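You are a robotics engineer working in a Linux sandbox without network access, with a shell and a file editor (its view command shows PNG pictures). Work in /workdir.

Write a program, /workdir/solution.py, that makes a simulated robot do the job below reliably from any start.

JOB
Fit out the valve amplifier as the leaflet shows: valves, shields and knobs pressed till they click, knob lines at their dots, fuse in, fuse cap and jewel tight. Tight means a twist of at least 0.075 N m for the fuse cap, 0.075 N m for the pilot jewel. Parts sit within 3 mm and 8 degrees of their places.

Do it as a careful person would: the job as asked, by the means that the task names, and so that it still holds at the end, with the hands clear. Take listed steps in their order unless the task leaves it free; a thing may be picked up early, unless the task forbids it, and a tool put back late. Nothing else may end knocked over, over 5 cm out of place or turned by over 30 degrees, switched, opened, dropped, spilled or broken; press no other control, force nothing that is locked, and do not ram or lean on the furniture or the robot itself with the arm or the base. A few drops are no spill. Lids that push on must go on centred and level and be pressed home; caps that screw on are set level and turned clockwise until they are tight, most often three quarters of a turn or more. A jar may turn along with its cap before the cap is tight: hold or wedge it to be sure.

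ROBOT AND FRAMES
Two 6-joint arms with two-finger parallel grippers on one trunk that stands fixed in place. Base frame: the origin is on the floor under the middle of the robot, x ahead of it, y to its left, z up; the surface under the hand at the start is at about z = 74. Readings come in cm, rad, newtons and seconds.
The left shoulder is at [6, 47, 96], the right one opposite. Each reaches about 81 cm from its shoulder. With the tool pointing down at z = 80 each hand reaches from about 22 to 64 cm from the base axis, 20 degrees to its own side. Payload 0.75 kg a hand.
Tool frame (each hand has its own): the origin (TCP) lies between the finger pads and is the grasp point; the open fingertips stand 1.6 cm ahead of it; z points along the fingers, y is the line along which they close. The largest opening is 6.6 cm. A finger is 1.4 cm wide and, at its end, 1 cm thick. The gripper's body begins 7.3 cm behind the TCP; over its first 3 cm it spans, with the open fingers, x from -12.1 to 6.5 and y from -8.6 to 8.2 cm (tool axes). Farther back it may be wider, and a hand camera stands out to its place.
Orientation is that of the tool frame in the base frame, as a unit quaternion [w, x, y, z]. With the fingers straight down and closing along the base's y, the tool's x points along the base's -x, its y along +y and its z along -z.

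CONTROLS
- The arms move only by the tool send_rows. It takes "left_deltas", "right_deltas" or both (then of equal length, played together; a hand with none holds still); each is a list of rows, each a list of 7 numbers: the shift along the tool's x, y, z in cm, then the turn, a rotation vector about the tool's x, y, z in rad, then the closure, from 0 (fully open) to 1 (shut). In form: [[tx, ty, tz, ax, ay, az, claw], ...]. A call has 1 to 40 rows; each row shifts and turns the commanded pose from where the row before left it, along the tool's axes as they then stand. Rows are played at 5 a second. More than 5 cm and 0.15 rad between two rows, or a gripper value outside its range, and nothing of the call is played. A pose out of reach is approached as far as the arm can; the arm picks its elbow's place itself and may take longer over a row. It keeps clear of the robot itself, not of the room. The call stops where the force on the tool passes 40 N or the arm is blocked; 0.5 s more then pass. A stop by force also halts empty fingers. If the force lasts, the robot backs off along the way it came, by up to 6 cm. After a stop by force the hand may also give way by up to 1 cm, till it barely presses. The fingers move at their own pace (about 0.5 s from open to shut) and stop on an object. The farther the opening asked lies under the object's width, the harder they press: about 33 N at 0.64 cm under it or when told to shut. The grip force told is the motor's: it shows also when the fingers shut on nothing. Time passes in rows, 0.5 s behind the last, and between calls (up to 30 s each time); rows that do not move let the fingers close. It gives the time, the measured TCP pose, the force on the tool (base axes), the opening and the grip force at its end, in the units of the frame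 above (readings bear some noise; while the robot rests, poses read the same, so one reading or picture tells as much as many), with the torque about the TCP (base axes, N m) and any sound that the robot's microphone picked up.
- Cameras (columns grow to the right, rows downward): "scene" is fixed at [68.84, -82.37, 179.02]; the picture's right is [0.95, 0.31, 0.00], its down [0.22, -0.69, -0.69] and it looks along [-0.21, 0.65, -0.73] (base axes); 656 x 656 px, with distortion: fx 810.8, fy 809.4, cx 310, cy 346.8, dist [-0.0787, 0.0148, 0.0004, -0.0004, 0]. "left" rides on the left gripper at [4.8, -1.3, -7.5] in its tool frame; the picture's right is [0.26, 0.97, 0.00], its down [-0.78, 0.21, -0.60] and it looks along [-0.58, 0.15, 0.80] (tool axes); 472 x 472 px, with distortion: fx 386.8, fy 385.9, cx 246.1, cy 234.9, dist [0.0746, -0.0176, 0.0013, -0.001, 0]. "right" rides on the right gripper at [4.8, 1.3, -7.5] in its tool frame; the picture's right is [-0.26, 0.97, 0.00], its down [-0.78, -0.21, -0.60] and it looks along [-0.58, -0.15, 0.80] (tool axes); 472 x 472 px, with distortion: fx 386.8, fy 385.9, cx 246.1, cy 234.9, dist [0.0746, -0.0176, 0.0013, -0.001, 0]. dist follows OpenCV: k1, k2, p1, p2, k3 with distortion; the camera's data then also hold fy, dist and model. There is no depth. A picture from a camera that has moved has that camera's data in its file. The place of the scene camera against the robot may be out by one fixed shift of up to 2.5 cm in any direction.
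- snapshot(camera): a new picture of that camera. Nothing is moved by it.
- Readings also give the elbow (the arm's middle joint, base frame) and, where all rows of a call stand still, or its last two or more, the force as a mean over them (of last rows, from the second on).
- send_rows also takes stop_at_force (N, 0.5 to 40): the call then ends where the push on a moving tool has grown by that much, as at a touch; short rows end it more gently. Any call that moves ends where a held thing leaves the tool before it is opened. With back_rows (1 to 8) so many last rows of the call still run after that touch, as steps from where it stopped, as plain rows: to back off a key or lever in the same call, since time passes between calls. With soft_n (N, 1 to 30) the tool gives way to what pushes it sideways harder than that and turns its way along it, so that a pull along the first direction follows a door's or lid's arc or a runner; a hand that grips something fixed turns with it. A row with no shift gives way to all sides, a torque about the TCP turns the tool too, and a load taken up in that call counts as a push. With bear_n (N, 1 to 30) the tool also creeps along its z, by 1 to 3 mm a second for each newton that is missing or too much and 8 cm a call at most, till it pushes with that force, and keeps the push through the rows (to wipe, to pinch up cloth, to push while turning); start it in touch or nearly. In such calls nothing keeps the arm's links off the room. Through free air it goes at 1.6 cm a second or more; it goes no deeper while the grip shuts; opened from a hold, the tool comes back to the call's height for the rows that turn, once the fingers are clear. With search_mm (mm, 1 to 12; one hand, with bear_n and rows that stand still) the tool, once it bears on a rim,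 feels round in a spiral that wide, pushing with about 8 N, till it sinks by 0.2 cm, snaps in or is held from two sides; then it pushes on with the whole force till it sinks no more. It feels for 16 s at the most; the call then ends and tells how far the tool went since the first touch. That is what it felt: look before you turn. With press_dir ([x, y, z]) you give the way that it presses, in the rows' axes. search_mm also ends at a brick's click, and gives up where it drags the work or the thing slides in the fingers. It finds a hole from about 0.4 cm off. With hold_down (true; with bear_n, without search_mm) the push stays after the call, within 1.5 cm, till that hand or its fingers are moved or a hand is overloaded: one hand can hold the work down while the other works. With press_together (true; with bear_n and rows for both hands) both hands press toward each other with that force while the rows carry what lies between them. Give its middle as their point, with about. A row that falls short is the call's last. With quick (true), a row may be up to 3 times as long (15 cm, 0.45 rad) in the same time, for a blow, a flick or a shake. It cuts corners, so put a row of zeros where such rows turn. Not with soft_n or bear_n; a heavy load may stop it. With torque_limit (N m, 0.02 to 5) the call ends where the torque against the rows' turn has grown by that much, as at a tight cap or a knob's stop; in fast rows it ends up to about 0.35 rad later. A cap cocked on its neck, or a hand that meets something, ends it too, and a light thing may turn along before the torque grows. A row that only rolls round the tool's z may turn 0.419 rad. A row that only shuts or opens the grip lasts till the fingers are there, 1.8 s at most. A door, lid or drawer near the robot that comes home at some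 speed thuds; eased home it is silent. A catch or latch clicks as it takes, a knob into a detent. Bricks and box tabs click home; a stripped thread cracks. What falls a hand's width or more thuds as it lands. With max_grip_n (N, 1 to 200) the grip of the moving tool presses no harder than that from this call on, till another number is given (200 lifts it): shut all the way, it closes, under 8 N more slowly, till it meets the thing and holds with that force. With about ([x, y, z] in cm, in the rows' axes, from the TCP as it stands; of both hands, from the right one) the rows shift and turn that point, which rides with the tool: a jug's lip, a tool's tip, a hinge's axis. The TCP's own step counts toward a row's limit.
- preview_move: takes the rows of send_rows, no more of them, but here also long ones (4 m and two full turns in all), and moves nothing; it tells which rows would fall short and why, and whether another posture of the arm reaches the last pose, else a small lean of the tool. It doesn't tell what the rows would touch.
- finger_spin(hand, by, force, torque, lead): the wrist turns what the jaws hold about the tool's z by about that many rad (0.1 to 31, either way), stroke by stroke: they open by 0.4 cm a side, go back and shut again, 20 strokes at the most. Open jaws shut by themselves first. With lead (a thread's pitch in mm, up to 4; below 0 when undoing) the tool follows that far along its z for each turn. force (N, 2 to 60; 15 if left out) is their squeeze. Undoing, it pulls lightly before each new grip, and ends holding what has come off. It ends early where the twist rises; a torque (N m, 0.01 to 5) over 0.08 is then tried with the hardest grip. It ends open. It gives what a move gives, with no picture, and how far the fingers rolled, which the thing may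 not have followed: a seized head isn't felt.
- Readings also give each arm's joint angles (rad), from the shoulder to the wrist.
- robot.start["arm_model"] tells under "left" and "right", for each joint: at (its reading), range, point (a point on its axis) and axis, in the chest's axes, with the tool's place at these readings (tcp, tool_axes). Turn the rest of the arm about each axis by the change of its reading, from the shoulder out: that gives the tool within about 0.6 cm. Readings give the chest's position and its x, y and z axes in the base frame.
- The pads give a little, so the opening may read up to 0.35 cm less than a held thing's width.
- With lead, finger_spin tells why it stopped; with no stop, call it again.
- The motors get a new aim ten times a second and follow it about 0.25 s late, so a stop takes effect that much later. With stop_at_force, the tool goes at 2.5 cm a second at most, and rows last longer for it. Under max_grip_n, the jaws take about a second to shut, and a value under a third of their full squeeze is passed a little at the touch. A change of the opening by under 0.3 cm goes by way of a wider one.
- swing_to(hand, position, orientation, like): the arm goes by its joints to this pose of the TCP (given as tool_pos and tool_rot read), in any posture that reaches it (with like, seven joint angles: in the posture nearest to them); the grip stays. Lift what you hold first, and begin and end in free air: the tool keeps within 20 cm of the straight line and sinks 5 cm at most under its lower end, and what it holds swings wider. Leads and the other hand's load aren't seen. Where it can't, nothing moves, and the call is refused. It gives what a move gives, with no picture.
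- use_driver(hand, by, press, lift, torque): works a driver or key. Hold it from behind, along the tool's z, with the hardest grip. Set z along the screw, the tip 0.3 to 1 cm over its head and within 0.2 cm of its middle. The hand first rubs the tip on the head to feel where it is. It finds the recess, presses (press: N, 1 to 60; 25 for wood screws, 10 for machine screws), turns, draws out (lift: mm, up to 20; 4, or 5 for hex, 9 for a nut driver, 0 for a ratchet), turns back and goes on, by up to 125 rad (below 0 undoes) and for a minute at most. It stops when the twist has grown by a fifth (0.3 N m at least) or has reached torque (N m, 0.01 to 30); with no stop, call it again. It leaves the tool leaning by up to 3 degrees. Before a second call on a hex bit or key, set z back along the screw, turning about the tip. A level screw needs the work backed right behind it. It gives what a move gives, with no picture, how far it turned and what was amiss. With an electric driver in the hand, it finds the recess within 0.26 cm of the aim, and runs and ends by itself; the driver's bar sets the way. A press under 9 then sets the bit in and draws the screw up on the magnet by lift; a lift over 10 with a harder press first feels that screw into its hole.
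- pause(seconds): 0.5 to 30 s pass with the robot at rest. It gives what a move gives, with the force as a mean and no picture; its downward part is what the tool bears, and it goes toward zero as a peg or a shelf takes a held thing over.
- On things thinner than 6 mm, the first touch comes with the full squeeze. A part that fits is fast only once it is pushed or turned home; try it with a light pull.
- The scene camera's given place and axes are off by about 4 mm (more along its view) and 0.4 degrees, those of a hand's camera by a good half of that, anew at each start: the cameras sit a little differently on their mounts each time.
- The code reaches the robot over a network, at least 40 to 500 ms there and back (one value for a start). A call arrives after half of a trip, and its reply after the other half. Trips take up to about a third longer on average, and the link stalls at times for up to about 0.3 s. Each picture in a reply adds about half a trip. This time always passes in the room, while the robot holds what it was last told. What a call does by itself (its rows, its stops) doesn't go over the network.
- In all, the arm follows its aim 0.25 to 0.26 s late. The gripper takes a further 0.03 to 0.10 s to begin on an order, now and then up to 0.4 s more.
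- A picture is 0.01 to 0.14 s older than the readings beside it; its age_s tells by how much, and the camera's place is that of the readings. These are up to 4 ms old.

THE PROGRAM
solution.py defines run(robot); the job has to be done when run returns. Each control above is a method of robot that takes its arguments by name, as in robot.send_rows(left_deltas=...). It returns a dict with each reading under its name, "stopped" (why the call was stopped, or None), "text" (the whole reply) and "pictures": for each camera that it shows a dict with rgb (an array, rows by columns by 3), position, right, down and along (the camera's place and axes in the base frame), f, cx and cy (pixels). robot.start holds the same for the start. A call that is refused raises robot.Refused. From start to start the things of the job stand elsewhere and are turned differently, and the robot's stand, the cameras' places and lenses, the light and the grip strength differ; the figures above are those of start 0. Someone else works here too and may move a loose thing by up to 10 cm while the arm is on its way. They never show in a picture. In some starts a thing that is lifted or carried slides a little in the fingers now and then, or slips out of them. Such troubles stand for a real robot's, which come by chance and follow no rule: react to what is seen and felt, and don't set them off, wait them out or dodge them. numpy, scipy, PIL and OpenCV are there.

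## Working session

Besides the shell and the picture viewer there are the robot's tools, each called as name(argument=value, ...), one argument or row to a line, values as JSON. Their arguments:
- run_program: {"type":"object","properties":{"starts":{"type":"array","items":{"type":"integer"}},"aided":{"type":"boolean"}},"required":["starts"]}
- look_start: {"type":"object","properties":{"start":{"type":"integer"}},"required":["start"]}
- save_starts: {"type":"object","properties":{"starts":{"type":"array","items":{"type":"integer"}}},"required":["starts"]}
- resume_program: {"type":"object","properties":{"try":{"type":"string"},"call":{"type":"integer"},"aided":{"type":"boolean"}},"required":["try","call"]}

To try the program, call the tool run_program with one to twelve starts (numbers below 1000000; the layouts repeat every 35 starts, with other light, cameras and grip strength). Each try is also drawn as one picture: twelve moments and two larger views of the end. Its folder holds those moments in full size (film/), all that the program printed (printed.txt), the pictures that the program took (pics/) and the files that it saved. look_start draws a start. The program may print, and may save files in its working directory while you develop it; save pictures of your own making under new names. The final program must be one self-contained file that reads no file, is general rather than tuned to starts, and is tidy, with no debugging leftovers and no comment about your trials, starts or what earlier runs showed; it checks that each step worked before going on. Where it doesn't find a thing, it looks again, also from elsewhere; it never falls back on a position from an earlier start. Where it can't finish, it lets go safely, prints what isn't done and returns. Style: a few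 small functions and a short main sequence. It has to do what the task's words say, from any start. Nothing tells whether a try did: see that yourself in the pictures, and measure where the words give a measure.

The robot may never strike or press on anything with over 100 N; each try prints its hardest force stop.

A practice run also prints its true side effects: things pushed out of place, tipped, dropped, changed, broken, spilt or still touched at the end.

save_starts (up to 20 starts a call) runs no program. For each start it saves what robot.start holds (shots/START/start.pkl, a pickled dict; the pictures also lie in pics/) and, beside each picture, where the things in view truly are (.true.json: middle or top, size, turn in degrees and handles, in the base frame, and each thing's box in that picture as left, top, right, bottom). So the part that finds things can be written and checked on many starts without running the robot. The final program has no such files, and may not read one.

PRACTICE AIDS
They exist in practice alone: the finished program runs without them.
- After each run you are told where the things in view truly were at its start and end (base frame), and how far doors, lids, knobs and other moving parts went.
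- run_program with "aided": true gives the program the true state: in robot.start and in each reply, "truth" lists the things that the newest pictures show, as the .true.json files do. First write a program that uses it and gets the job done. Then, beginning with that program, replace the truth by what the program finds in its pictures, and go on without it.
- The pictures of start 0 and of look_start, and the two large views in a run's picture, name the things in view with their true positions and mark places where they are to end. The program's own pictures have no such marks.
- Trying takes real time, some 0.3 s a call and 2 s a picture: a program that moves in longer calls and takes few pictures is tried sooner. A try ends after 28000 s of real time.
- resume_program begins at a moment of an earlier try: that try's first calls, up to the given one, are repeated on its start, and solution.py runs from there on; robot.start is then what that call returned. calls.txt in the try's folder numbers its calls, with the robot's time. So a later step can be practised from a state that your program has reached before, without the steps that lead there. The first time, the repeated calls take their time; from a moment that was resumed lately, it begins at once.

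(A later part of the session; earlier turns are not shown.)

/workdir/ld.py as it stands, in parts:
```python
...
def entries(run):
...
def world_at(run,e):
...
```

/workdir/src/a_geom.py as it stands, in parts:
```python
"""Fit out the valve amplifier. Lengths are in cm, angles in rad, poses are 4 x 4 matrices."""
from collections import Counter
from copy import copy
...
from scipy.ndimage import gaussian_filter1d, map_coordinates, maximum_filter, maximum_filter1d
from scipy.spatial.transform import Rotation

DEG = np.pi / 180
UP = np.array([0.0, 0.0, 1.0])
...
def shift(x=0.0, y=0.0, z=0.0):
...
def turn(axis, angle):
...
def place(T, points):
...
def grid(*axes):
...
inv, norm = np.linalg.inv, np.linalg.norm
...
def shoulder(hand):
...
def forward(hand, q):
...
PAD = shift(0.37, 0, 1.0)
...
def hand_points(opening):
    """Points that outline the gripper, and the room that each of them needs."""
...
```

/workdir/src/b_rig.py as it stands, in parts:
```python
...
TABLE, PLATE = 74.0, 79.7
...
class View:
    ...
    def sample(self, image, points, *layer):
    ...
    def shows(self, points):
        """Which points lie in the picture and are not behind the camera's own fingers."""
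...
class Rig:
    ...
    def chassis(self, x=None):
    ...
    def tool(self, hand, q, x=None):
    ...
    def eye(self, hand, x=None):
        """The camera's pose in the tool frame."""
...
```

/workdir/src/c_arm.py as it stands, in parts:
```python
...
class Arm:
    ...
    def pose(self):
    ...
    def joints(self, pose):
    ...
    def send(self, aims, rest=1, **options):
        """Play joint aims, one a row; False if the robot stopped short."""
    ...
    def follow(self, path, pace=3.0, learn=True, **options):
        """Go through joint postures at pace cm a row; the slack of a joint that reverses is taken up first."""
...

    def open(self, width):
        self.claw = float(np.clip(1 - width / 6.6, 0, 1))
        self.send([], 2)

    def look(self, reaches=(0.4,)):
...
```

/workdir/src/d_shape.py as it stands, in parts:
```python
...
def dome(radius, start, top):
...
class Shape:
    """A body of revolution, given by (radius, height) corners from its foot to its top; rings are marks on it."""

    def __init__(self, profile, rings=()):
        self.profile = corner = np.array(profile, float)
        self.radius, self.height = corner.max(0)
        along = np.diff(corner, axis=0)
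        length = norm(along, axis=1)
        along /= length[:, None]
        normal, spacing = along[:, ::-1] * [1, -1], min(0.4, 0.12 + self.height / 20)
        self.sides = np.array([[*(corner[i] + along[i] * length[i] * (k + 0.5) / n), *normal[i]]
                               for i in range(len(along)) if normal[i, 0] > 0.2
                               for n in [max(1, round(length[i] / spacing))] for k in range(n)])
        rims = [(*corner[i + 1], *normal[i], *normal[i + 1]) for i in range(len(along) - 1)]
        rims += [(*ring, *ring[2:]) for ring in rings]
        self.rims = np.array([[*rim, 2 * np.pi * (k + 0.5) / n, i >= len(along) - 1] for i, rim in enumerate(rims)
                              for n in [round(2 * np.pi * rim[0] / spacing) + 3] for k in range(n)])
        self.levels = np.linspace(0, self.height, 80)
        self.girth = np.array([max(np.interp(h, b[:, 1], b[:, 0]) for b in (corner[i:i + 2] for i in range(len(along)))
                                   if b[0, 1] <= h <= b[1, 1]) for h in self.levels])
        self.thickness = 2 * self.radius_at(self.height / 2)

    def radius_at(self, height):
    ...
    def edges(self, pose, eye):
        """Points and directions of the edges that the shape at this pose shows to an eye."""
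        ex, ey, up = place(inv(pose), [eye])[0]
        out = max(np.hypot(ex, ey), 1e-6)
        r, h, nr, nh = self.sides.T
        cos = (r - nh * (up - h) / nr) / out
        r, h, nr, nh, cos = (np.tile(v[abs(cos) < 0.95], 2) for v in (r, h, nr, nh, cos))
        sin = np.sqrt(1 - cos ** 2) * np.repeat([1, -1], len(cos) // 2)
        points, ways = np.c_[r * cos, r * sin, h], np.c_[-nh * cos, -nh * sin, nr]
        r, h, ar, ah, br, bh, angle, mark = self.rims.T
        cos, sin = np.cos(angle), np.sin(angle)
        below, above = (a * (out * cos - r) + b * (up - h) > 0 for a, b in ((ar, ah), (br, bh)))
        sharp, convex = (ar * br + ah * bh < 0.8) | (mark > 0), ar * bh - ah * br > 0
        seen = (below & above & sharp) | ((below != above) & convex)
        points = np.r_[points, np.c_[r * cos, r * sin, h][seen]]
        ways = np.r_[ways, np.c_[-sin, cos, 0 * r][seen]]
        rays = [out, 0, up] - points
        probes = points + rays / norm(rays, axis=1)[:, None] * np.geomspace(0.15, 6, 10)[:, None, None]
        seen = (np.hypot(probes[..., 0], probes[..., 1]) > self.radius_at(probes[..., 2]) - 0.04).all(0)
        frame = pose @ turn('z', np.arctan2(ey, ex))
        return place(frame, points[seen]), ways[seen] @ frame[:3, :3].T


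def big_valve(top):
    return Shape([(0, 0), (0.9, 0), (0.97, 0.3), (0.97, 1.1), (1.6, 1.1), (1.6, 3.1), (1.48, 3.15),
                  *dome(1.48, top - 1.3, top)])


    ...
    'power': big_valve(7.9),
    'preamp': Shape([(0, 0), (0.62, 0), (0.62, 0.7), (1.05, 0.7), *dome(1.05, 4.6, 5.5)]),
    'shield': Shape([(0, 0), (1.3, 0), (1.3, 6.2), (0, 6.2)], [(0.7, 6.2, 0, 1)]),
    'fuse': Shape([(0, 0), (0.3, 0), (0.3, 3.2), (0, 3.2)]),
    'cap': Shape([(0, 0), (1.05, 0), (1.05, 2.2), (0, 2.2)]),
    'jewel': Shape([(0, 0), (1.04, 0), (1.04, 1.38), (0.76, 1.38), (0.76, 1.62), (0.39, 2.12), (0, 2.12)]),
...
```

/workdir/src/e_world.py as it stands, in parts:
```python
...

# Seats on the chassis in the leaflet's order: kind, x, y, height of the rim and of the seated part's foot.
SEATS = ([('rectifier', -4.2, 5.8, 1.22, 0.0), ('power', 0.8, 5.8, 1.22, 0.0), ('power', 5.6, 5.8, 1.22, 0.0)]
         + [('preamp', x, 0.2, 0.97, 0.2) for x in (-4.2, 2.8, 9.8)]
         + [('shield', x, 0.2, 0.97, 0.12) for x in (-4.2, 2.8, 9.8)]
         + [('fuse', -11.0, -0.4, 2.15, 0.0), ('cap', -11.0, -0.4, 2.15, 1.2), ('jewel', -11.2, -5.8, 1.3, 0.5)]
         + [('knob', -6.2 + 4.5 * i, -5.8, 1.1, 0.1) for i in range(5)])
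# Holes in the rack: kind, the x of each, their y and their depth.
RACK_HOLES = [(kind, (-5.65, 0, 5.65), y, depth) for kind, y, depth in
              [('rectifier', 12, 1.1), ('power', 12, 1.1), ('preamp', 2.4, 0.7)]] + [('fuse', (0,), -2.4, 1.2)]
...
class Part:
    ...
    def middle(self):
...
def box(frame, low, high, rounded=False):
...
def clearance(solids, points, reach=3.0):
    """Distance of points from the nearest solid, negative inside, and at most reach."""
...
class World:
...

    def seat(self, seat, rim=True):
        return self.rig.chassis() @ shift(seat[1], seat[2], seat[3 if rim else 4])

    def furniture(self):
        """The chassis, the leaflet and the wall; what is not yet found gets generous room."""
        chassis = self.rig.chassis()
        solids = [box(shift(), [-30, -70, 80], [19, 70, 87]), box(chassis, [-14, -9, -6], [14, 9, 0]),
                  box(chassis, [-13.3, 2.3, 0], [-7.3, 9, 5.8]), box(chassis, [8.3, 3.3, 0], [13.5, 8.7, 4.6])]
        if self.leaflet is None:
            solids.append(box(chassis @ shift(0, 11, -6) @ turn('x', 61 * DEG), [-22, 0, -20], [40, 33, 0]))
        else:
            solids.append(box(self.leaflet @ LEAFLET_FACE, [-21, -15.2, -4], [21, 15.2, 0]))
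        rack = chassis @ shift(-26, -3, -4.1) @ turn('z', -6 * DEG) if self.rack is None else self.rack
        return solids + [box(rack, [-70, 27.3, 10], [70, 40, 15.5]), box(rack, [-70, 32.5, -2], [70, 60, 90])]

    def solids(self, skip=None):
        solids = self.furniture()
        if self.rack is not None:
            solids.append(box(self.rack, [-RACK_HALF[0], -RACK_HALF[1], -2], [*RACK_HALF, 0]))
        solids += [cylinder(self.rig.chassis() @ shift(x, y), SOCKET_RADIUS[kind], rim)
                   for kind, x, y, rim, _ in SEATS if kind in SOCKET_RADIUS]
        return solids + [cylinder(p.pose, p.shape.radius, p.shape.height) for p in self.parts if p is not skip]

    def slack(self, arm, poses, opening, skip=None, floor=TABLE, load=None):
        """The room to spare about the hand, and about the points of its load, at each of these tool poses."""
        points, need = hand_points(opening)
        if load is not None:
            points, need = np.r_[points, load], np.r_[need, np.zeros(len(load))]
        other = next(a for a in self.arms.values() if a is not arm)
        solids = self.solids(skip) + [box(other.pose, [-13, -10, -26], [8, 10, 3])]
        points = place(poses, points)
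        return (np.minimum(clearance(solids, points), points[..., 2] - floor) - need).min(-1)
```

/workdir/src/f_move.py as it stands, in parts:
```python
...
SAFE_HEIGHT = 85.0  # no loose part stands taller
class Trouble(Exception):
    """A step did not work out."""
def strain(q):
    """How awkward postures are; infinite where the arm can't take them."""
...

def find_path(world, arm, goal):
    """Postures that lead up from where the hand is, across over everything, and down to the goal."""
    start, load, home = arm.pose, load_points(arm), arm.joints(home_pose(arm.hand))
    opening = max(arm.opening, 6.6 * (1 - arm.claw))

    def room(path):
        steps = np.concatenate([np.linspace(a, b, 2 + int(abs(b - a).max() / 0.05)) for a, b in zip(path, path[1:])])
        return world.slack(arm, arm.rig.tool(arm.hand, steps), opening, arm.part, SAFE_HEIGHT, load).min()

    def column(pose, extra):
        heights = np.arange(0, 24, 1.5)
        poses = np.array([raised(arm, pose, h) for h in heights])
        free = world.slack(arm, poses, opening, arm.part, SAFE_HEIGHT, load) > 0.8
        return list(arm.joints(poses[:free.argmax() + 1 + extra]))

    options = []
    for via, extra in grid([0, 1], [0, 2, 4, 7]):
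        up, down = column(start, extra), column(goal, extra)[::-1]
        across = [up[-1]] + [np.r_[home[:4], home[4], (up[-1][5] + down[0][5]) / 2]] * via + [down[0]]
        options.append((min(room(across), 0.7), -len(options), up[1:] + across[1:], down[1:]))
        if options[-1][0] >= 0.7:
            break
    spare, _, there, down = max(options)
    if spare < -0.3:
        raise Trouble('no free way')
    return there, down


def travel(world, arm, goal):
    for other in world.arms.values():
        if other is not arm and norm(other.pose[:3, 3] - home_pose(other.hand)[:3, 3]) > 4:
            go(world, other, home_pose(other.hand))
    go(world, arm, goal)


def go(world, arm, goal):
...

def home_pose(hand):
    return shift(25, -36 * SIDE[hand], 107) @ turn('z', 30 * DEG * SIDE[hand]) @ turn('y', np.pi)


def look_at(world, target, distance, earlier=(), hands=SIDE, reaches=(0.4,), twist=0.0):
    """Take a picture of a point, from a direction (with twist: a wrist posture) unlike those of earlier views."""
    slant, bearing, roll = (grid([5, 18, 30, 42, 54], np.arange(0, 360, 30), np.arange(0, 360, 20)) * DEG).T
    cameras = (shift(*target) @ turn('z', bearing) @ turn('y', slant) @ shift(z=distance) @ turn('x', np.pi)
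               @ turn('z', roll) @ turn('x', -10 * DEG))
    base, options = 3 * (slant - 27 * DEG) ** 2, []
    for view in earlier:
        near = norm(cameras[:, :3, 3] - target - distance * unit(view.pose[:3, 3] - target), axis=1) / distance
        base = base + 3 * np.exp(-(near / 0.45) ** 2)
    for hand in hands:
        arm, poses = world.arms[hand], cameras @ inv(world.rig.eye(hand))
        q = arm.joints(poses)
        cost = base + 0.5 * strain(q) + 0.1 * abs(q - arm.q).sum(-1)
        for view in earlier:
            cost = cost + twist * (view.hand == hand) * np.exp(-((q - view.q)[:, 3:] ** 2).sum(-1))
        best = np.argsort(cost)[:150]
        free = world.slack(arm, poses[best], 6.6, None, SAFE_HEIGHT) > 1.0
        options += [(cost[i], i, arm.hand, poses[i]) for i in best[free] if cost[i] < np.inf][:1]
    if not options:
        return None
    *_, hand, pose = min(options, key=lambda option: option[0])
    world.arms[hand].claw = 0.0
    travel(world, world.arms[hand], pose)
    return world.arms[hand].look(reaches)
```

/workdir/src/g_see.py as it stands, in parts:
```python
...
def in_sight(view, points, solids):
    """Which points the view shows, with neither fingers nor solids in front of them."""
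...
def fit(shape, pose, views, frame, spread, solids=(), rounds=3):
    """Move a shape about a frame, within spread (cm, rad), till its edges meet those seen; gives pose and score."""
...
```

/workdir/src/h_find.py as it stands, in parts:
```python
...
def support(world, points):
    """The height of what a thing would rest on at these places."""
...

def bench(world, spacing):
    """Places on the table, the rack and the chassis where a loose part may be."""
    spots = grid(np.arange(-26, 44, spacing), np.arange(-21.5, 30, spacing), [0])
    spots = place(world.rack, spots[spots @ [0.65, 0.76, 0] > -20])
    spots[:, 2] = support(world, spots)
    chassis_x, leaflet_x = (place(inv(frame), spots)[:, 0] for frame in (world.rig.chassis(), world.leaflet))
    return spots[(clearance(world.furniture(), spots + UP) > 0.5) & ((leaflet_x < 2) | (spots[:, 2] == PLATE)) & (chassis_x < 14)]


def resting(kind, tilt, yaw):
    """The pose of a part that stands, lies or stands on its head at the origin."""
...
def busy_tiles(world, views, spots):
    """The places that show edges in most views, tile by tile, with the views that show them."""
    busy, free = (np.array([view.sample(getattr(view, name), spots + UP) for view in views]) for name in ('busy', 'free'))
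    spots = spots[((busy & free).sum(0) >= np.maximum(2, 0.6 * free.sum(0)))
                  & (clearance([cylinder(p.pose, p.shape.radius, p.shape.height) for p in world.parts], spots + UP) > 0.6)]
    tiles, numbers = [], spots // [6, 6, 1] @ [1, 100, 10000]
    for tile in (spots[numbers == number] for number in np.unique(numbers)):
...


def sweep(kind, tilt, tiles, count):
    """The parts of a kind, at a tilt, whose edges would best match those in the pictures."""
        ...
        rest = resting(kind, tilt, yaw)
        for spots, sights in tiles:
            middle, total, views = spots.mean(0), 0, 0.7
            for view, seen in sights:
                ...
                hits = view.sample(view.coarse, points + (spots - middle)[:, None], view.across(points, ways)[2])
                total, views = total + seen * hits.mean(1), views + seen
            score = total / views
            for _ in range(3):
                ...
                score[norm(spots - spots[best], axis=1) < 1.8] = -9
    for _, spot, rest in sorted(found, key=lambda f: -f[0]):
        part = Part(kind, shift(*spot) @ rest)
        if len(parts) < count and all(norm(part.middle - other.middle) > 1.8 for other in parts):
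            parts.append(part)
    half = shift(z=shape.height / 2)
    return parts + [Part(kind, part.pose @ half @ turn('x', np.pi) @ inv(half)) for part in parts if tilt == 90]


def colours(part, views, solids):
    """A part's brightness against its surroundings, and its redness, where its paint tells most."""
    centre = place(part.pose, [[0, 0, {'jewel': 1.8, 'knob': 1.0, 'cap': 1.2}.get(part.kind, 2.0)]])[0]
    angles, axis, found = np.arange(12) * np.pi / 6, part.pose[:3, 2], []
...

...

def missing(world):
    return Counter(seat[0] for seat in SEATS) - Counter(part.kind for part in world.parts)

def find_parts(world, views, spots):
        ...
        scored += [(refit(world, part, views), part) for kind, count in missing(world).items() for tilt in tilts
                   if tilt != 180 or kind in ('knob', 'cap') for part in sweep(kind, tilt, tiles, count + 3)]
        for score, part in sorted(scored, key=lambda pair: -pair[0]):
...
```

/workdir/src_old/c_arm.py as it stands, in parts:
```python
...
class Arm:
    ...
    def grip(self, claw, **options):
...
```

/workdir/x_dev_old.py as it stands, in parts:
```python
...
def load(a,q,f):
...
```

View /workdir/v/z.png

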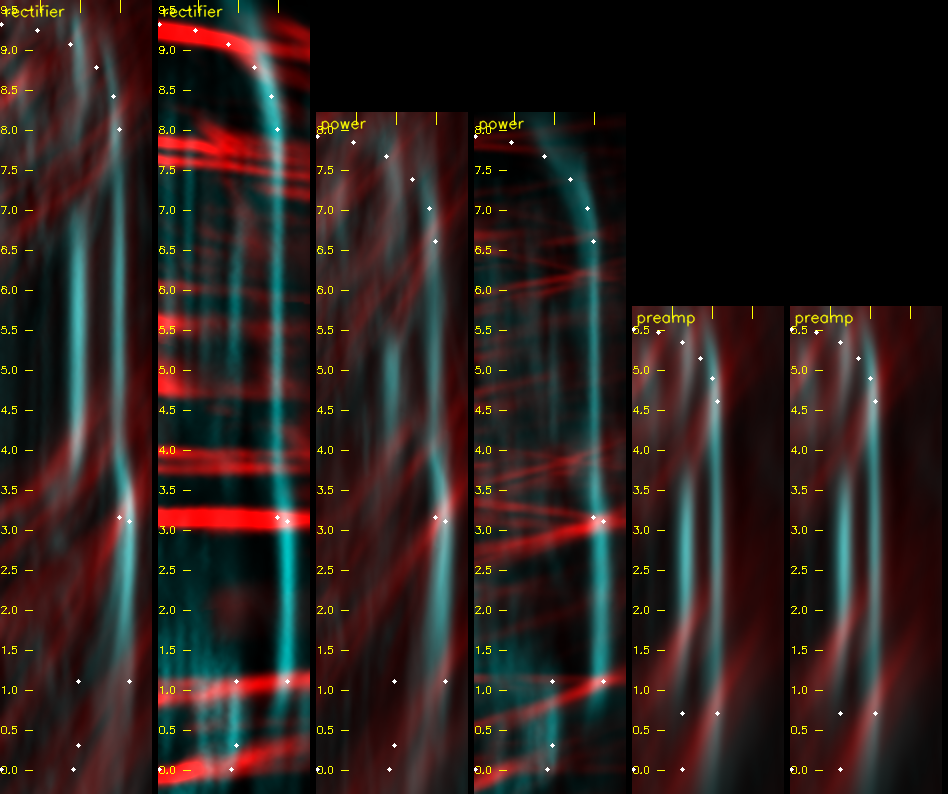

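```bash
cd /workdir && python - <<'E'
s=open('src/d_shape.py').read()
s=s.replace('''    """A body of revolution, given by (radius, height) corners from its foot to its top; rings are marks on it."""

    def __init__(self, profile, rings=()):''','''    """A body of revolution: (radius, height) corners from foot to top, rings that mark it, a core seen through it."""

    def __init__(self, profile, rings=(), core=(0, 0, 0)):''')
s=s.replace('''for k in range(n)])
        rims =''','''for k in range(n)]
                              + [[core[0], h, 1, 0] for h in np.arange(*core[1:], spacing)])
        rims =''')
s=s.replace('''        frame = pose @ turn('z', np.arctan2(ey, ex))''','''        seen |= np.hypot(*points.T[:2]) < self.radius_at(points[:, 2]) - 0.2 - 9 * (ways[:, 2] < 1)
        frame = pose @ turn('z', np.arctan2(ey, ex))''')
s=s.replace("*dome(1.48, top - 1.3, top)])","*dome(1.48, top - 1.3, top)], core=(0.93, 4.2, top - 2.3))").replace("*dome(1.05, 4.6, 5.5)])","*dome(1.05, 4.6, 5.5)], core=(0.67, 1.9, 3.6))")
s=s.replace("(1.05, 2.2), (0, 2.2)])","(1.05, 2.2), (0, 2.2)], [(0.62, 0, 0, -1)])")
open('src/d_shape.py','w').write(s)
s=open('src/h_find.py').read()
a=s.index('def colours(');b=s.index('def missing(')
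s=s[:a]+'''def paint(part, views, solids):
    """How well a part's colours suit its kind, as a bonus or a penalty for its score."""
    heights, reach = {'rectifier': ([2.5, 3.0], 1.55), 'power': ([2.5, 3.0], 1.55), 'jewel': ([1.8], 0.3),
                      'knob': ([1.2], 0.3), 'cap': ([1.2], 0.3)}.get(part.kind, ([2.0], 0.1))
    angle, height = grid(np.arange(12) * np.pi / 6, heights).T
    circle, found = np.c_[np.cos(angle), np.sin(angle), 0 * angle], []
    skin, outward = place(part.pose, reach * circle + height[:, None] * UP), circle @ part.pose[:3, :3].T
    for view in views:
        seen = in_sight(view, skin, solids) & (((view.pose[:3, 3] - skin) * outward).sum(1) > -99 * (reach < 1))
        if seen.sum() > 2:
            red, green, blue = view.sample(view.rgb, skin[seen]).T + 6.0
            around = view.sample(view.rgb, skin.mean(0) + (part.shape.radius + 1.2) * circle)[:, 2] + 6.0
            found.append((np.median(blue) / np.median(around), np.percentile(1 - 3 * green / (red + green + blue), 75)))
    bright, red = part.look = np.median(found, 0) if found else (0.5, 0.033)
    bonus = {'cap': 0.5 - bright, 'jewel': red - 0.15, 'rectifier': 4 * (red - 0.033), 'power': 4 * (0.033 - red)}
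    return np.clip(bonus.get(part.kind, min(bright - 0.45, 0.15 - red, 0.0)), -0.15, 0.04)


def nearest(views, point, count):
    return sorted((view for view in views if view.shows(point[None])[0]), key=lambda view: norm(view.pose[:3, 3] - point))[:count]


def refit(world, part, views, spread=0.3):
    """Bring a resting part's pose into line with the pictures; tells how sure they make it."""
    views, solids = nearest(views, part.middle, 6), world.solids(part)
    if not views:
        return 0.0
    swing = part.lying * spread / part.shape.height ** 0.5
    part.pose, score = fit(part.shape, part.pose, views, shift(*part.middle), [spread, spread, 0.08, 0, 0, swing], solids)
    unusual = part.pose[2, 2] < 0.5 and part.kind not in ('rectifier', 'power', 'knob')
    return score + paint(part, views, solids) - 0.06 * unusual


'''+s[b:]
s=s.replace("def sweep(kind, tilt, tiles, count):","def sweep(kind, tilt, tiles, views, count):").replace("middle, total, views = spots.mean(0), 0, 0.7","middle, total, weight = spots.mean(0), 0, 0.7").replace("total, views = total + seen * hits.mean(1), views + seen","total, weight = total + seen * hits.mean(1), weight + seen").replace("score = total / views","score = total / weight / 128")
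s=s.replace('''    for _, spot, rest in sorted(found, key=lambda f: -f[0]):
        part = Part(kind, shift(*spot) @ rest)
        if len(parts) < count and all(norm(part.middle - other.middle) > 1.8 for other in parts):
            parts.append(part)
    half = shift(z=shape.height / 2)
    return parts + [Part(kind, part.pose @ half @ turn('x', np.pi) @ inv(half)) for part in parts if tilt == 90]''','''    half = shift(z=shape.height / 2)
    for score, spot, rest in sorted(found, key=lambda f: -f[0]):
        part = Part(kind, shift(*spot) @ rest)
        if len(parts) < 20 and all(norm(part.middle - other.middle) > 1.8 for _, other in parts):
            parts += [(score, part)] + [(score, Part(kind, part.pose @ half @ turn('x', np.pi) @ inv(half)))] * (tilt == 90)
    parts.sort(key=lambda pair: -pair[0] - 0.6 * paint(pair[1], nearest(views, pair[1].middle, 4), []))
    return [part for _, part in parts[:count * (1 + (tilt == 90))]]''').replace("sweep(kind, tilt, tiles, count + 3)","sweep(kind, tilt, tiles, views, count + 3)").replace("(leaflet_x < 2)","(leaflet_x < -0.5)")
open('src/h_find.py','w').write(s)
E
export OMP_NUM_THREADS=1 OPENBLAS_NUM_THREADS=1; time (python t23.py 0 & python t23.py 1; wait) 2>&1 | sed 's/np.float64//g'
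```

```text
022_start11 25s {} fus 0.58, pre 0.46, pre 0.43, cap 0.64?, jew 0.53?, kno 0.51, kno 0.51, kno 0.45, rec 0.44(0.09), kno 0.43, shi 0.43, shi 0.41, pre 0.41, pow 0.41(-0.01), shi 0.41, pow 0.40(-0.01), knoI 0.60 FALSE [((0.24), 'kno', -1), ((0.24), 'cap', 1), ((0.2), 'kno', 0)]
023_start16 37s {} fus 0.56, pow 0.45(0.00), pre 0.42, pre 0.39, cap 0.58?, kno 0.49, shi 0.46, kno 0.45, shi 0.43, shi 0.43, kno 0.42, kno 0.41, jew 0.40?, kno 0.39, pre 0.30, powL 0.42(0.02), recL 0.34(0.11) FALSE [((0.31), 'cap', 1), ((0.2), 'pow', 1), ((0.19), 'pow', 1)]
023_start23 42s {} fus 0.40, pow 0.40(0.00), rec 0.38(0.04), kno 0.47, cap 0.45, kno 0.42, shi 0.39, kno 0.39, shi 0.37, kno 0.36, shi 0.35, pre 0.34, pre 0.34, jew 0.34?, powL 0.40(0.01), knoL 0.32, pre 0.25 FALSE [((0.23), 'cap', 1), ((0.19), 'kno', -1), ((0.18), 'pow', 1)]
023_start34 37s {} fus 0.55, pre 0.40, pre 0.38, pre 0.38, cap 0.57, kno 0.42, jew 0.42?, shi 0.39, kno 0.39, shi 0.38, kno 0.38, pow 0.38(-0.01), kno 0.37, rec 0.36(0.07), shi 0.36, powL 0.42(0.01), knoL 0.34 FALSE [((0.32), 'pow', 0), ((0.29), 'kno', 0), ((0.29), 'cap', 1)]
023_start7 30s {} fus 0.59, pow 0.44(0.01), pre 0.42, pre 0.39, cap 0.58?, jew 0.48?, kno 0.46, kno 0.46, kno 0.45, kno 0.44, shi 0.41, pow 0.40(0.00), kno 0.40, shi 0.38, shi 0.35, pre 0.34, recL 0.43(0.11) FALSE [((0.31), 'cap', 1), ((0.2), 'pow', 1), ((0.19), 'pre', 1)]
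022_start1 44s {} fus 0.45, pre 0.37, cap 0.40?, pow 0.39(0.00), shi 0.35, jew 0.34?, shi 0.33, pow 0.33(-0.01), kno 0.32, kno 0.32, rec 0.31(0.07), pre 0.30, kno 0.29, knoL 0.28, pre 0.27, shi 0.24, kno 0.23 FALSE [((0.2), 'kno', 0), ((0.17), 'pow', 1), ((0.17), 'pow', 1)]
023_start14 57s {} fus 0.52, pow 0.36(-0.00), jew 0.44?, kno 0.41, shi 0.35, pow 0.34(-0.01), pre 0.31, pre 0.31, cap 0.30?, kno 0.30, knoI 0.56, pre 0.29, recL 0.27(0.09), knoL 0.27, knoL 0.26, shi 0.26, shi 0.24 FALSE [((0.18), 'pow', 1), ((0.18), 'pow', 1), ((0.17), 'kno', 1)]
023_start20 38s {} fus 0.49, pre 0.39, pre 0.37, kno 0.48, kno 0.48, cap 0.44?, kno 0.44, kno 0.43, shi 0.40, jew 0.38?, shi 0.35, shi 0.33, pre 0.31, rec 0.31(0.06), knoI 0.59, powL 0.36(0.00), powL 0.33(0.00) FALSE [((0.19), 'pow', 1), ((0.19), 'pow', 1), ((0.18), 'pow', 1)]
023_start27 36s {} fus 0.49, rec 0.44(0.06), pre 0.41, pre 0.41, cap 0.51?, kno 0.46, jew 0.39?, kno 0.37, shi 0.36, kno 0.36, shi 0.34, shi 0.34, pre 0.33, knoI 0.54, powL 0.34(0.01), pow 0.27(0.00), knoL 0.25 FALSE [((0.21), 'pow', 0), ((0.21), 'kno', -1), ((0.19), 'pow', 0)]
023_start4 29s {} fus 0.48, cap 0.52, rec 0.40(0.06), kno 0.40, kno 0.38, shi 0.38, pow 0.38(-0.01), kno 0.37, kno 0.36, kno 0.35, shi 0.35, pre 0.35, jew 0.34?, shi 0.34, pre 0.33, pre 0.32, powL 0.36(0.01) FALSE [((0.19), 'pow', 1), ((0.19), 'kno', 1), ((0.18), 'pow', 1)]
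real	3m35.394s
user	6m28.138s
sys	0m0.893s
```

```bash
cd /workdir && sed -n '/STIFF/,$p' x_dev_old.py | head -80; cat e13.py | head -70
```

```text
STIFF=np.array([43,265,227,10,37,10.4])
def load(a,q,f):
    P=forward(a.hand,q+np.r_[np.zeros((1,6)),np.eye(6)*1e-5])@PAD
    return -(P[1:,2,3]-P[0,2,3])/1e-5/100*f/STIFF
def lower(a,T,hold,rec,fmax=30,rim=-.2):
    foot=lambda:(a.pose@hold)[:3,3]-(T@hold)[:3,3]
    f=0;base=a.lag[1]*[0,1,0,0,0,0]+(a.aim-a.q)*[1,0,1,1,1,1]*.5;extra=np.zeros(6);h=a.hand
    for k in range(30):
        z=(a.pose@PAD)[2,3];dz=z-(T@PAD)[2,3]
        extra+=.6*(a.joints(shift(z=dz)@T)-a.q)
        q=a.joints(shift(z=dz-.25)@T)
        a.send([q+base+extra+load(a,q,f)],1);r=a.reply
        rec.append((a.aim,a.q,np.r_[r[h+'_contact_force'],r[h+'_wrist_torque']]))
        LOG(' f',f,(foot()*10).round(1),'rot',(T[:3,:3]@gap(T,a.pose)[3:]/DEG).round(1),'F',np.array(r[h+'_contact_force']).round(),'lag',((a.aim-a.q)*1e3).round(0),r.get('heard',''))
        if r.get('heard') or r['stopped']: break
        if z-(a.pose@PAD)[2,3]<.1: f+=3
        if f>fmax or (f>6 and foot()[2]>rim): break
    a.send([a.q+base],1)
def xfetch(R,name,near,below,tilt,w,pad=None,roll=0):
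    global PAD
    goto(R,lean('right',[44,-10,96],tilt));snap(R,'pre',None)
    t=now(name,np.array(near))
    if not(t and norm(np.array(t['centre'])-near)<1):
        goto(R,viewpose('right',np.array(near),14,tilt,roll));snap(R,'pre2',None);t=now(name,np.array(near))
    c=np.array(t['centre']);foot,top=t['foot_top_z'];LOG(name,c,foot,top,t['size'])
    old=PAD;PAD=PAD if pad is None else pad
    P=ppick(R,[c[0],c[1],top-below],tilt,w,roll);PAD=old
    return inv(P)@shift(c[0],c[1],foot),c,top-foot
def xabove(R,name,hold,c,H,S,up=.4,yaw=None):
    d=S-shoulder('right');e=c-shoulder('right')
    F=shift(*S)@turn('z',np.arctan2(d[1],d[0])-np.arctan2(e[1],e[0]) if yaw is None else yaw);T=F@inv(hold)
    goto(R,shift(z=up+3)@T);line(R,shift(z=up)@T);snap(R,'above')
    t=now(name,S+[0,0,up+H/2]);mine=(R.pose@hold@shift(z=H/2))[:3,3];LOG('truth',t and (t['centre'],t['tilt']),'mine',mine)
    if t and norm(mine-t['centre'])<.6: hold=inv(R.pose)@shift(*(t['centre']-mine))@R.pose@hold;T=F@inv(hold)
    R.settle(shift(z=up)@T,.06,8);st(R,'above',T);return T,hold
def lower2(a,T,hold,fmax=18,deep=-.25):
    foot=lambda:(a.pose@hold)[:3,3]-(T@hold)[:3,3]
    f=0;base=a.lag[1]*[0,1,0,0,0,0]+(a.aim-a.q)*[1,0,1,1,1,1]*.5;extra=np.zeros(6);h=a.hand
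    for k in range(30):
        z=(a.pose@PAD)[2,3];dz=z-(T@PAD)[2,3]
        if foot()[2]>0 : extra+=.6*(a.joints(shift(z=dz)@T)-a.q)
        q=a.joints(shift(z=dz-.25)@T)
        a.send([q+base+extra+load(a,q,f)],1);r=a.reply
        LOG(' f',f,(foot()*10).round(1),'rot',(T[:3,:3]@gap(T,a.pose)[3:]/DEG).round(1),'F',np.array(r[h+'_contact_force']).round(),'lag',((a.aim-a.q)*1e3).round(0),r.get('heard',''))
        if r.get('heard') or r['stopped']: break
        if z-(a.pose@PAD)[2,3]<.1: f+=3
        if f>fmax or (f>6 and foot()[2]>deep): break
    a.send([a.q+base],1)
def attempt(f,*a):
    try: f(*a)
    except Exception as e:
        import traceback;LOG('EXC',traceback.format_exc()[-300:])
def run(robot):
    global PAD
    robot=W(robot);rig,L,R,d=restore(robot,'/workdir/runs/009_start1/a.ck');rec=[]
    C=lambda x,y,z=0:place(rig.chassis(),[[x,y,z]])[0]
    def screw(name,c,H,site,own):
        global PAD
        c=np.array(c);goto(R,lean('right',[c[0],c[1],92],0));snap(R,'pre',None);LOG(tr(name,c))
        PAD=shift(0.1,0,1.);P=ppick(R,[c[0],c[1],c[2]+1.1],0,2.1);hold=inv(P)@shift(*c);S=C(*site)
        T=lean('right',[42,-10,95],0,-60);goto(R,T);X=(T@hold)[:3,3]
        V=aimcam('left',X+[2,15,-4],X+[0,0,1])
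        if V is not None: goto(L,V);snap(L,'obs',None);park(L)
        T,hold=xabove(R,name,hold,c,H,S,.5);lower2(R,T,hold,3,9);snap(R,'on',None);LOG(tr(name,S),S)
        if not own:
          for k in range(4):
            r=robot.finger_spin(hand='right',by=3.2,torque=.1,lead=1.);R.note(r);R.aim=R.q;LOG(r['text'][:420]);st(R,'spun',T);snap(R,'spun',None);LOG(tr(name,S))
        else:
          for s in range(4):
            for k in range(12):
                R.send([R.aim+[0,0,0,0,0,.13],R.aim+[0,0,0,0,0,.26]],1);r=R.reply
                LOG(s,k,((R.pose@hold)[:3,3]-S).round(2)*10,'lag',((R.aim-R.q)*1e3).round(0),'T',r['right_wrist_torque'][2],r.get('heard',''))
                if R.aim[5]>2.6 or (R.aim-R.q)[5]>.02: break
            snap(R,'spun',None);LOG(tr(name,S))
            if (R.aim-R.q)[5]>.02: break
            R.grip(1-3/6.6);R.send(list(np.linspace(R.aim,R.aim-[0,0,0,0,0,3],25)[1:]));R.grip(1)
        R.claw=1-3.1/6.6;xrelease(R,2.3);snap(R,'after',None)
    try:
        attempt(screw,'jewel',[40.15,-10.5,75.6],2,(-11.2,-5.75,1.5),0)
        attempt(screw,'fuse cap',[33,5.5,74],2.2,(-11,-.4,2.15),1)
    finally: dump()
```

```bash
cd /workdir && python - <<'E'
s=open('src/e_world.py').read()
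a=s.index('    def slack(')
s=s[:a]+'''    def slack(self, poses, opening, skip=None, floor=TABLE, load=None, extra=()):
        """The room to spare about the hand, and about the points of its load, at each of these tool poses."""
        points, need = hand_points(opening)
        if load is not None:
            points, need = np.r_[points, load], np.r_[need, np.zeros(len(load))]
        points = place(poses, points)
        return (np.minimum(clearance(self.solids(skip) + list(extra), points), points[..., 2] - floor) - need).min(-1)
'''
s=s.replace('''# Seats on the chassis in the leaflet's order: kind, x, y, height of the rim and of the seated part's foot.
SEATS = ([(''','''# Seats on the chassis in the leaflet's order, with the height of the rim and that of the seated part's foot.
Seat = namedtuple('Seat', 'kind x y rim foot')
SEATS = [Seat(*seat) for seat in (
         [(''').replace("for i in range(5)])\n","for i in range(5)])]\n")
s=s.replace("('fuse', -11.0, -0.4, 2.15, 0.0), ('cap', -11.0, -0.4, 2.15, 1.2), ('jewel', -11.2, -5.8, 1.3, 0.5)","('fuse', -11.0, -0.4, 2.15, 0.45), ('cap', -11.0, -0.4, 2.15, 1.4), ('jewel', -11.2, -5.8, 1.05, 0.45)")
s=s.replace('''    def seat(self, seat, rim=True):
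        return self.rig.chassis() @ shift(seat[1], seat[2], seat[3 if rim else 4])
''','''    def seat(self, seat):
        return self.rig.chassis() @ shift(seat.x, seat.y, seat.foot)
''').replace("shift(-26, -3, -4.1) @ turn('z', -6 * DEG)","shift(-26, -3, -4.1)")
s=s.replace("for p in self.parts if p is not skip]","for p in self.parts if p is not skip and p.pose is not None]")
open('src/e_world.py','w').write(s)
s=open('src/a_geom.py').read()
s=s.replace("import Counter","import Counter, namedtuple").replace("from scipy.spatial.transform","from scipy.sparse.csgraph import dijkstra\nfrom scipy.spatial.transform")
open('src/a_geom.py','w').write(s)
s=open('src/f_move.py').read()
s=s.replace("world.slack(arm, arm.rig.tool(arm.hand, steps), opening, arm.part, SAFE_HEIGHT, load)","world.slack(arm.rig.tool(arm.hand, steps), opening, arm.part, SAFE_HEIGHT, load, others)")
s=s.replace("world.slack(arm, poses, opening","world.slack(poses, opening").replace("world.slack(arm, poses[best]","world.slack(poses[best]")
s=s.replace("    opening = max(arm.opening, 6.6 * (1 - arm.claw))\n","    opening = max(arm.opening, 6.6 * (1 - arm.claw))\n    others = [box(other.pose, [-13, -10, -26], [8, 10, 3]) for other in world.arms.values() if other is not arm]\n")
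s=s.replace('''    world.arms[hand].claw = 0.0
    travel(world, world.arms[hand], pose)''','''    travel(world, world.arms[hand], pose, 6.6)''')
s=s.replace("def travel(world, arm, goal):","def travel(world, arm, goal, opening=None):").replace("    go(world, arm, goal)\n","    go(world, arm, goal, opening)\n")
a=s.index('def go(');b=s.index('def home_pose')
s=s[:a]+'''def go(world, arm, goal, opening=None):
    """Take the hand to a pose; with opening, set its fingers once it is up and clear."""
    up, across, down = find_path(world, arm, goal, opening or 0.0)
    arrived = not up or arm.follow(up, 1.5, rest=0)
    if opening:
        arm.claw = 1 - opening / 6.6
    if not (arrived and arm.follow(across, 3.0 if arm.part else 4.0) and (not down or arm.follow(down, 1.5))):
        raise Trouble('the arm was stopped on its way')


'''+s[b:]
s=s.replace("def find_path(world, arm, goal):","def find_path(world, arm, goal, opening):").replace("opening = max(arm.opening, 6.6 * (1 - arm.claw))","opening = max(arm.opening, opening)")
s=s.replace("up[1:] + across[1:], down[1:]))","up[1:], across[1:], down[1:]))").replace("spare, _, there, down = max(options)","spare, _, *path = max(options)").replace("return there, down","return path")
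open('src/f_move.py','w').write(s)
s=open('src/h_find.py').read()
s=s.replace('''    tiles, numbers = []''','''    spots = spots[hole_distance(world, spots) > 1.2]
    tiles, numbers = []''').replace('''def bench(world, spacing):''','''def hole_distance(world, points):
    holes = place(world.rack, [(x, y, 0) for _, xs, y, _ in RACK_HOLES for x in xs])
    return norm((points[..., None, :] - holes)[..., :2], axis=-1).min(-1)


def table_margin(world, points):
    """How far inside the table's edges points lie."""
    x, y, _ = np.moveaxis(place(inv(world.rack), points), -1, 0)
    return np.minimum(np.minimum(y + 22, 31 - y), np.minimum(0.65 * x + 0.76 * y + 20, x + 27))


def bench(world, spacing):''').replace('''    spots = grid(np.arange(-26, 44, spacing), np.arange(-21.5, 30, spacing), [0])
    spots = place(world.rack, spots[spots @ [0.65, 0.76, 0] > -20])
''','''    spots = place(world.rack, grid(np.arange(-26, 44, spacing), np.arange(-22, 30, spacing), [0]))
    spots = spots[table_margin(world, spots) > 0]
''').replace("seat[0] for","seat.kind for")
open('src/h_find.py','w').write(s)
s=open('src/c_arm.py').read()
s=s.replace('''    def open(self, width):
        self.claw = float(np.clip(1 - width / 6.6, 0, 1))
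        self.send([], 2)
''','''    def grip(self, width=0.0, **options):
        self.claw = float(np.clip(1 - width / 6.6, 0, 1))
        self.send([], 2, **options)

    def push(self, q, force):
        """What to add to a joint aim so that the fingertips push down with a force."""
        heights = (forward(self.hand, q + np.r_[np.zeros((1, 6)), np.eye(6) * 1e-5]) @ PAD)[:, 2, 3]
        return (heights[0] - heights[1:]) / 1e-3 * force / self.STIFFNESS
''').replace("/ 1000\n\n    def __init__","/ 1000\n    STIFFNESS = np.array([43, 265, 227, 10, 37, 10.4])  # N m a rad\n\n    def __init__")
open('src/c_arm.py','w').write(s)
E
cat > src/i_plan.py <<'E'


# ---------------------------------------------------------------- choosing grasps

GRIP_HEIGHTS = {'rectifier': (4.6, 6.0, 7.3), 'power': (4.3, 5.2, 6.1), 'preamp': (3.0, 3.9), 'shield': (3.4, 4.4, 5.3),
                'fuse': (2.65,), 'cap': (1.25,), 'jewel': (0.9,), 'knob': (1.05,)}
TURNED = ('cap', 'jewel', 'knob')
YAWS = turn('z', np.arange(0, 360, 15) * DEG)
STROKE = 60 * DEG


def open_width(part):
    return part.shape.thickness + 1.0


def all_holds(kind):
    """A part's pose in the tool frame, for each way to hold it across its axis."""
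    height, slant = grid(GRIP_HEIGHTS[kind], np.arange(-180, 180, 7.5) * DEG).T
    return PAD @ turn('y', slant - np.pi) @ shift(z=-height)


def grasp_costs(world, arm, part, pose, holds, exact=True, seated=False):
    """The cost of each hold, at each yaw about the part's axis, of a part at a pose; exact minds all obstacles."""
    tools, lift = pose @ YAWS @ inv(holds)[:, None], 7.0 if seated and part.kind == 'shield' else 3.0
    tilt = np.arccos(np.clip(-tools[..., 2, 2], -1, 1))
    cost = np.where(tilt < 85 * DEG, (2.0 if seated else 1.0) * tilt ** 2, np.inf)
    for height in (0.0, lift):
        cost[cost < np.inf] += strain(arm.joints(shift(z=height) @ tools[cost < np.inf])) / 2
    (points, need), able = hand_points(open_width(part)), cost < np.inf
    room = (tools[able][:, 2, :3] @ points.T + tools[able][:, 2, 3:] - TABLE - need).min(-1)
    for height in (0, 1.5, 3.5, 6, 9) if exact else ():
        if (room > 0).any():
            room[room > 0] = np.minimum(room[room > 0], world.slack(shift(z=height) @ tools[able][room > 0], open_width(part), part))
    cost[able] += np.where(room > 0, 5 * np.maximum(0.6 - room, 0) ** 2, np.inf)
    if seated and part.kind in TURNED:
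        cost = maximum_filter1d(cost, 5, mode='wrap')
    return cost + seated * 0.1 * inv(holds)[:, None, 2, 3].clip(0) * 0 + seated * 0.08 * (inv(holds) @ PAD)[:, None, 2, 3]


def relay_poses(world, part):
    """Free places, some way apart, where a part could be stood or laid between two grasps."""
    spots, solids, poses = bench(world, 1.5), world.solids(part), []
    spots = spots[(spots[:, 2] < PLATE) & (norm(spots - shoulder('right'), axis=1) < 76)]
    for tilt, yaw in [(0, 0)] + [(90, yaw) for yaw in np.arange(0, 360, 30) * DEG]:
        rest = resting(part.kind, tilt, yaw)
        axis = spots[:, None] + place(rest, np.linspace([0, 0, 0], [0, 0, part.shape.height], 4)) * [1, 1, 0]
        rim = (axis[:, :, None] + 1.5 * YAWS[::4, :3, 0]).reshape(len(spots), -1, 3)
        room = np.minimum(clearance(solids[:6] + solids[7:], axis + UP, 6.0).min(1) - part.shape.radius,
                          table_margin(world, axis).min(1))
        room[(support(world, rim) != spots[:, 2:]).any(1) | (hole_distance(world, axis).min(1) < 2.4)] = 0
        for _ in range(10 if tilt == 0 else 5):
            best = (room - 0.04 * norm(spots - shoulder('right'), axis=1)).argmax()
            if room[best] > 1.8:
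                poses.append(shift(*spots[best]) @ rest)
            room[norm(spots - spots[best], axis=1) < 5] = -9
    return poses


def cheapest_route(world, part, stops):
    """Cost and first leg (arm, hold, next stop) of the best chain of grasps from the first stop to the second."""
    holds, arms, known = all_holds(part.kind), list(world.arms.values()), set()
    costs = np.array([[grasp_costs(world, arm, part, pose, holds, False, i == 1).min(-1) for arm in arms]
                      for i, pose in enumerate(stops)])
    while True:
        legs = (costs[:, None] + costs).reshape(len(stops), len(stops), -1)
        total, after = dijkstra(legs.min(-1) + 2.5, indices=1, return_predecessors=True)
        if total[0] == np.inf:
            return np.inf, None, None, None
        route = [0]
        while route[-1] != 1:
            route.append(after[route[-1]])
        ways = [divmod(legs[a, b].argmin(), len(holds)) for a, b in zip(route, route[1:])]
        unsure = {(stop, hand) for i, (hand, _) in enumerate(ways) for stop in route[i:i + 2]} - known
        if not unsure:
            LOG('route',part.kind,round(total[0],1),[(arms[h].hand[0],round(-180+7.5*(w%48)),GRIP_HEIGHTS[part.kind][w//48],stops[b][:3,3].round(),round(stops[b][2,2])) for (h,w),b in zip(ways,route[1:])],len(known))  #DBG
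            return total[0], arms[ways[0][0]], holds[ways[0][1]], None if route[1] == 1 else stops[route[1]]
        for stop, hand in unsure:
            costs[stop, hand] = grasp_costs(world, arms[hand], part, stops[stop], holds, True, stop == 1).min(-1)
        known |= unsure


def plan(world, part, seat):
    """The arm and the hold for a part's next move, and where to set it down (None: at its seat)."""
    cost, *leg = cheapest_route(world, part, [part.pose, world.seat(seat)])
    if cost > 7:
        cost, *leg = cheapest_route(world, part, [part.pose, world.seat(seat)] + relay_poses(world, part))
    if cost == np.inf:
        raise Trouble(f'no way to take the {part.kind} to its seat')
    return leg


def best_yaw(world, arm, part, pose, hold, seated=False, liking=0.0):
    """The part's pose turned about its axis so as to suit the hand best."""
    cost = grasp_costs(world, arm, part, pose, hold[None], True, seated)[0] + liking
    if cost.min() == np.inf:
        raise Trouble(f'the hand finds no room at the {part.kind}')
    return YAWS[cost.argmin()]
E
sed -i 's/ + seated \* 0.1 \* inv(holds)\[:, None, 2, 3\].clip(0) \* 0//' src/i_plan.py
cat > t26.py <<'E'
from t22 import *
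for run in sorted(glob.glob('runs/02[23]_*'))[int(sys.argv[1])::2]:
    run=run[5:];e=list(entries(run))[-1];w=world_at(run,e);*P,w.rack,w.leaflet=pickle.load(open(f'runs/{run}/found.pkl','rb'));w.parts=[Part(*p) for p in P];out=[];t=time.time()
    def LOG(*a): global last;last=a
    globals()['LOG']=LOG;plan.__globals__['LOG']=LOG
    for seat in SEATS:
        c=[p for p in w.parts if p.kind==seat.kind and not p.seated]
        p=min(c,key=lambda p:min(grasp_costs(w,a,p,p.pose,all_holds(p.kind)).min() for a in w.arms.values()))
        try: plan(w,p,seat);out.append('%s%s %.1f '%(p.kind[:3],{1:'',0:'L',-1:'I'}[round(p.pose[2,2])],last[2])+'>'.join('%s%d%s'%(l[0],l[1],'L' if l[4]==0 else '') for l in last[3]))
        except Trouble: out.append(p.kind+' FAIL%s'%place(inv(w.rack),p.middle[None])[0].round(1))
        p.pose=w.seat(seat);p.seated=True
    print(run[4:],'%.0fs'%(time.time()-t),' | '.join(out))
E
export OMP_NUM_THREADS=1 OPENBLAS_NUM_THREADS=1; time (python t26.py 0 & python t26.py 1; wait) 2>&1
```

```text
start1 19s rec 6.4 l30>r15 | pow 6.3 l0>r30 | pow 4.5 r38 | pre 3.0 r15 | pre 2.9 r15 | pre 3.0 r15 | shi 4.3 r38 | shi 3.3 r22 | shi 3.4 r22 | fus 3.6 r0 | cap 5.0 r22 | jew 3.7 r0 | kno 3.4 r0 | kno 3.4 r0 | kno 3.8 r0 | kno 3.8 r0 | knoL 16.4 r-98L>l-90L>r-45
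start14 17s rectifier FAIL[ 6.5 21.4 -0.3] | pow 6.4 l0>r30 | pow 4.9 r38 | pre 3.0 r15 | pre 2.9 r8 | pre 2.9 r15 | shi 3.6 r30 | shi 3.3 r22 | shi 3.3 r22 | fus 3.6 r0 | cap 4.1 r30 | jew 3.6 r0 | knoL 15.0 r-90L>r52>r0 | kno 3.4 r0 | kno 3.6 r0 | knoL 17.3 r-112L>l52>r0 | knob FAIL[ 12.3 -13.1  -0.7]
start20 11s rectifier FAIL[12.7 10.4  3. ] | powL 9.7 l128L>r-45 | power FAIL[ 1.9 21.4 -0.2] | pre 3.2 r22 | pre 3.2 r22 | pre 3.7 r30 | shi 4.3 r38 | shi 4.2 r38 | shi 5.1 r-38 | fus 3.7 r8 | cap 3.9 r30 | jew 3.6 r0 | kno 3.4 r0 | kno 3.5 r0 | kno 3.5 r0 | kno 3.5 r0 | knob FAIL[  4.7 -19.4  -0.7]
start27 16s rec 6.6 r52 | pow 6.4 l0>r30 | powL 10.2 l-105L>r-52 | pre 3.4 r22 | pre 3.2 r22 | pre 3.5 r22 | shi 5.1 r45 | shi 4.3 r38 | shi 5.1 r-38 | fus 3.7 r8 | cap 4.0 r30 | jew 3.5 r0 | kno 3.3 r0 | kno 3.4 r0 | kno 4.0 r8 | knoL 12.2 r-90L>r-45 | knob FAIL[  1.4 -20.   -0.7]
start4 18s rec 9.8 l-45>r38 | pow 8.6 l30>r45 | powL 10.0 l128L>r52 | pre 4.3 r38 | pre 4.1 r38 | pre 4.2 r38 | shi 5.7 l0>r22 | shi 5.8 l8>r22 | shield FAIL[15.3  7.5  1.6] | fus 4.6 r22 | cap 3.9 r30 | jew 3.4 r8 | kno 3.7 r15 | kno 3.3 r8 | kno 3.5 r8 | kno 3.7 r8 | kno 4.1 r15
start11 22s rec 9.8 l38>r52 | pow 11.2 l0>r60 | power FAIL[ 9.6 25.9  2.4] | pre 6.7 l0>r38 | pre 6.9 l0>r38 | pre 7.9 l15>r45 | shi 6.7 l0>r38 | shi 7.1 l0>r38 | shi 8.0 l15>r45 | fus 5.9 l38 | cap 8.0 l0>r38 | jew 4.9 r22 | kno 5.1 r15 | kno 5.3 r22 | kno 6.3 r30 | kno 6.6 r30 | knob FAIL[ -3.9 -17.7  -0.7]
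start16 22s rectifier FAIL[10.  21.9  0.1] | pow 7.4 l0>r-38 | powL 12.7 l-90L>l52>r38 | pre 6.3 l-8>r30 | pre 4.7 r-38 | pre 5.5 r45 | shi 5.7 l0>r15 | shi 5.9 l0>r22 | shi 6.2 l15>r22 | fus 4.7 r22 | cap 4.0 r30 | jew 4.1 r8 | kno 3.2 r0 | kno 4.8 r22 | kno 3.3 r0 | kno 4.4 r15 | kno 4.1 r8
start23 27s rec 5.5 l45 | pow 8.3 l22>r-45 | power FAIL[-9.8 21.2  0. ] | pre 6.3 l-15>r22 | pre 5.0 r45 | pre 6.5 r-45 | shi 6.4 l-45 | shi 6.3 l22>r22 | shi 6.7 l22>r30 | fus 5.0 r30 | cap 5.1 r38 | jew 4.1 r15 | kno 8.1 l-15>r0 | kno 4.4 r15 | kno 3.8 r8 | kno 4.4 r8 | knoL 18.0 l-112L>r52>r15
start34 22s rec 5.3 l45 | powL 10.1 l68L>r52 | pow 12.2 l60L>r52 | pre 6.1 l0>r22 | pre 4.9 r45 | pre 4.8 r-38 | shi 6.9 l-52 | shi 6.5 l0>r-22 | shi 6.5 l0>r30 | fus 4.9 l22 | cap 5.2 r38 | jew 4.2 r15 | kno 3.6 r8 | knoL 15.4 r-90L>r52>r8 | kno 4.4 r15 | kno 5.0 r22 | kno 4.5 r15
start7 16s rectifier FAIL[ 9.3 21.4 -0.1] | pow 7.0 l0>r38 | pow 7.9 l15>r38 | pre 5.7 l0>r22 | pre 4.2 r38 | pre 6.2 r52 | shi 5.8 l0>r22 | shi 5.8 l8>r22 | shi 6.3 l22>r22 | fus 4.6 r22 | cap 4.2 r30 | jew 4.4 r-8 | kno 3.9 r8 | kno 3.5 r0 | kno 6.0 r-30 | kno 3.6 r0 | kno 4.8 r15

real	1m51.066s
user	3m1.711s
sys	0m6.236s
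```

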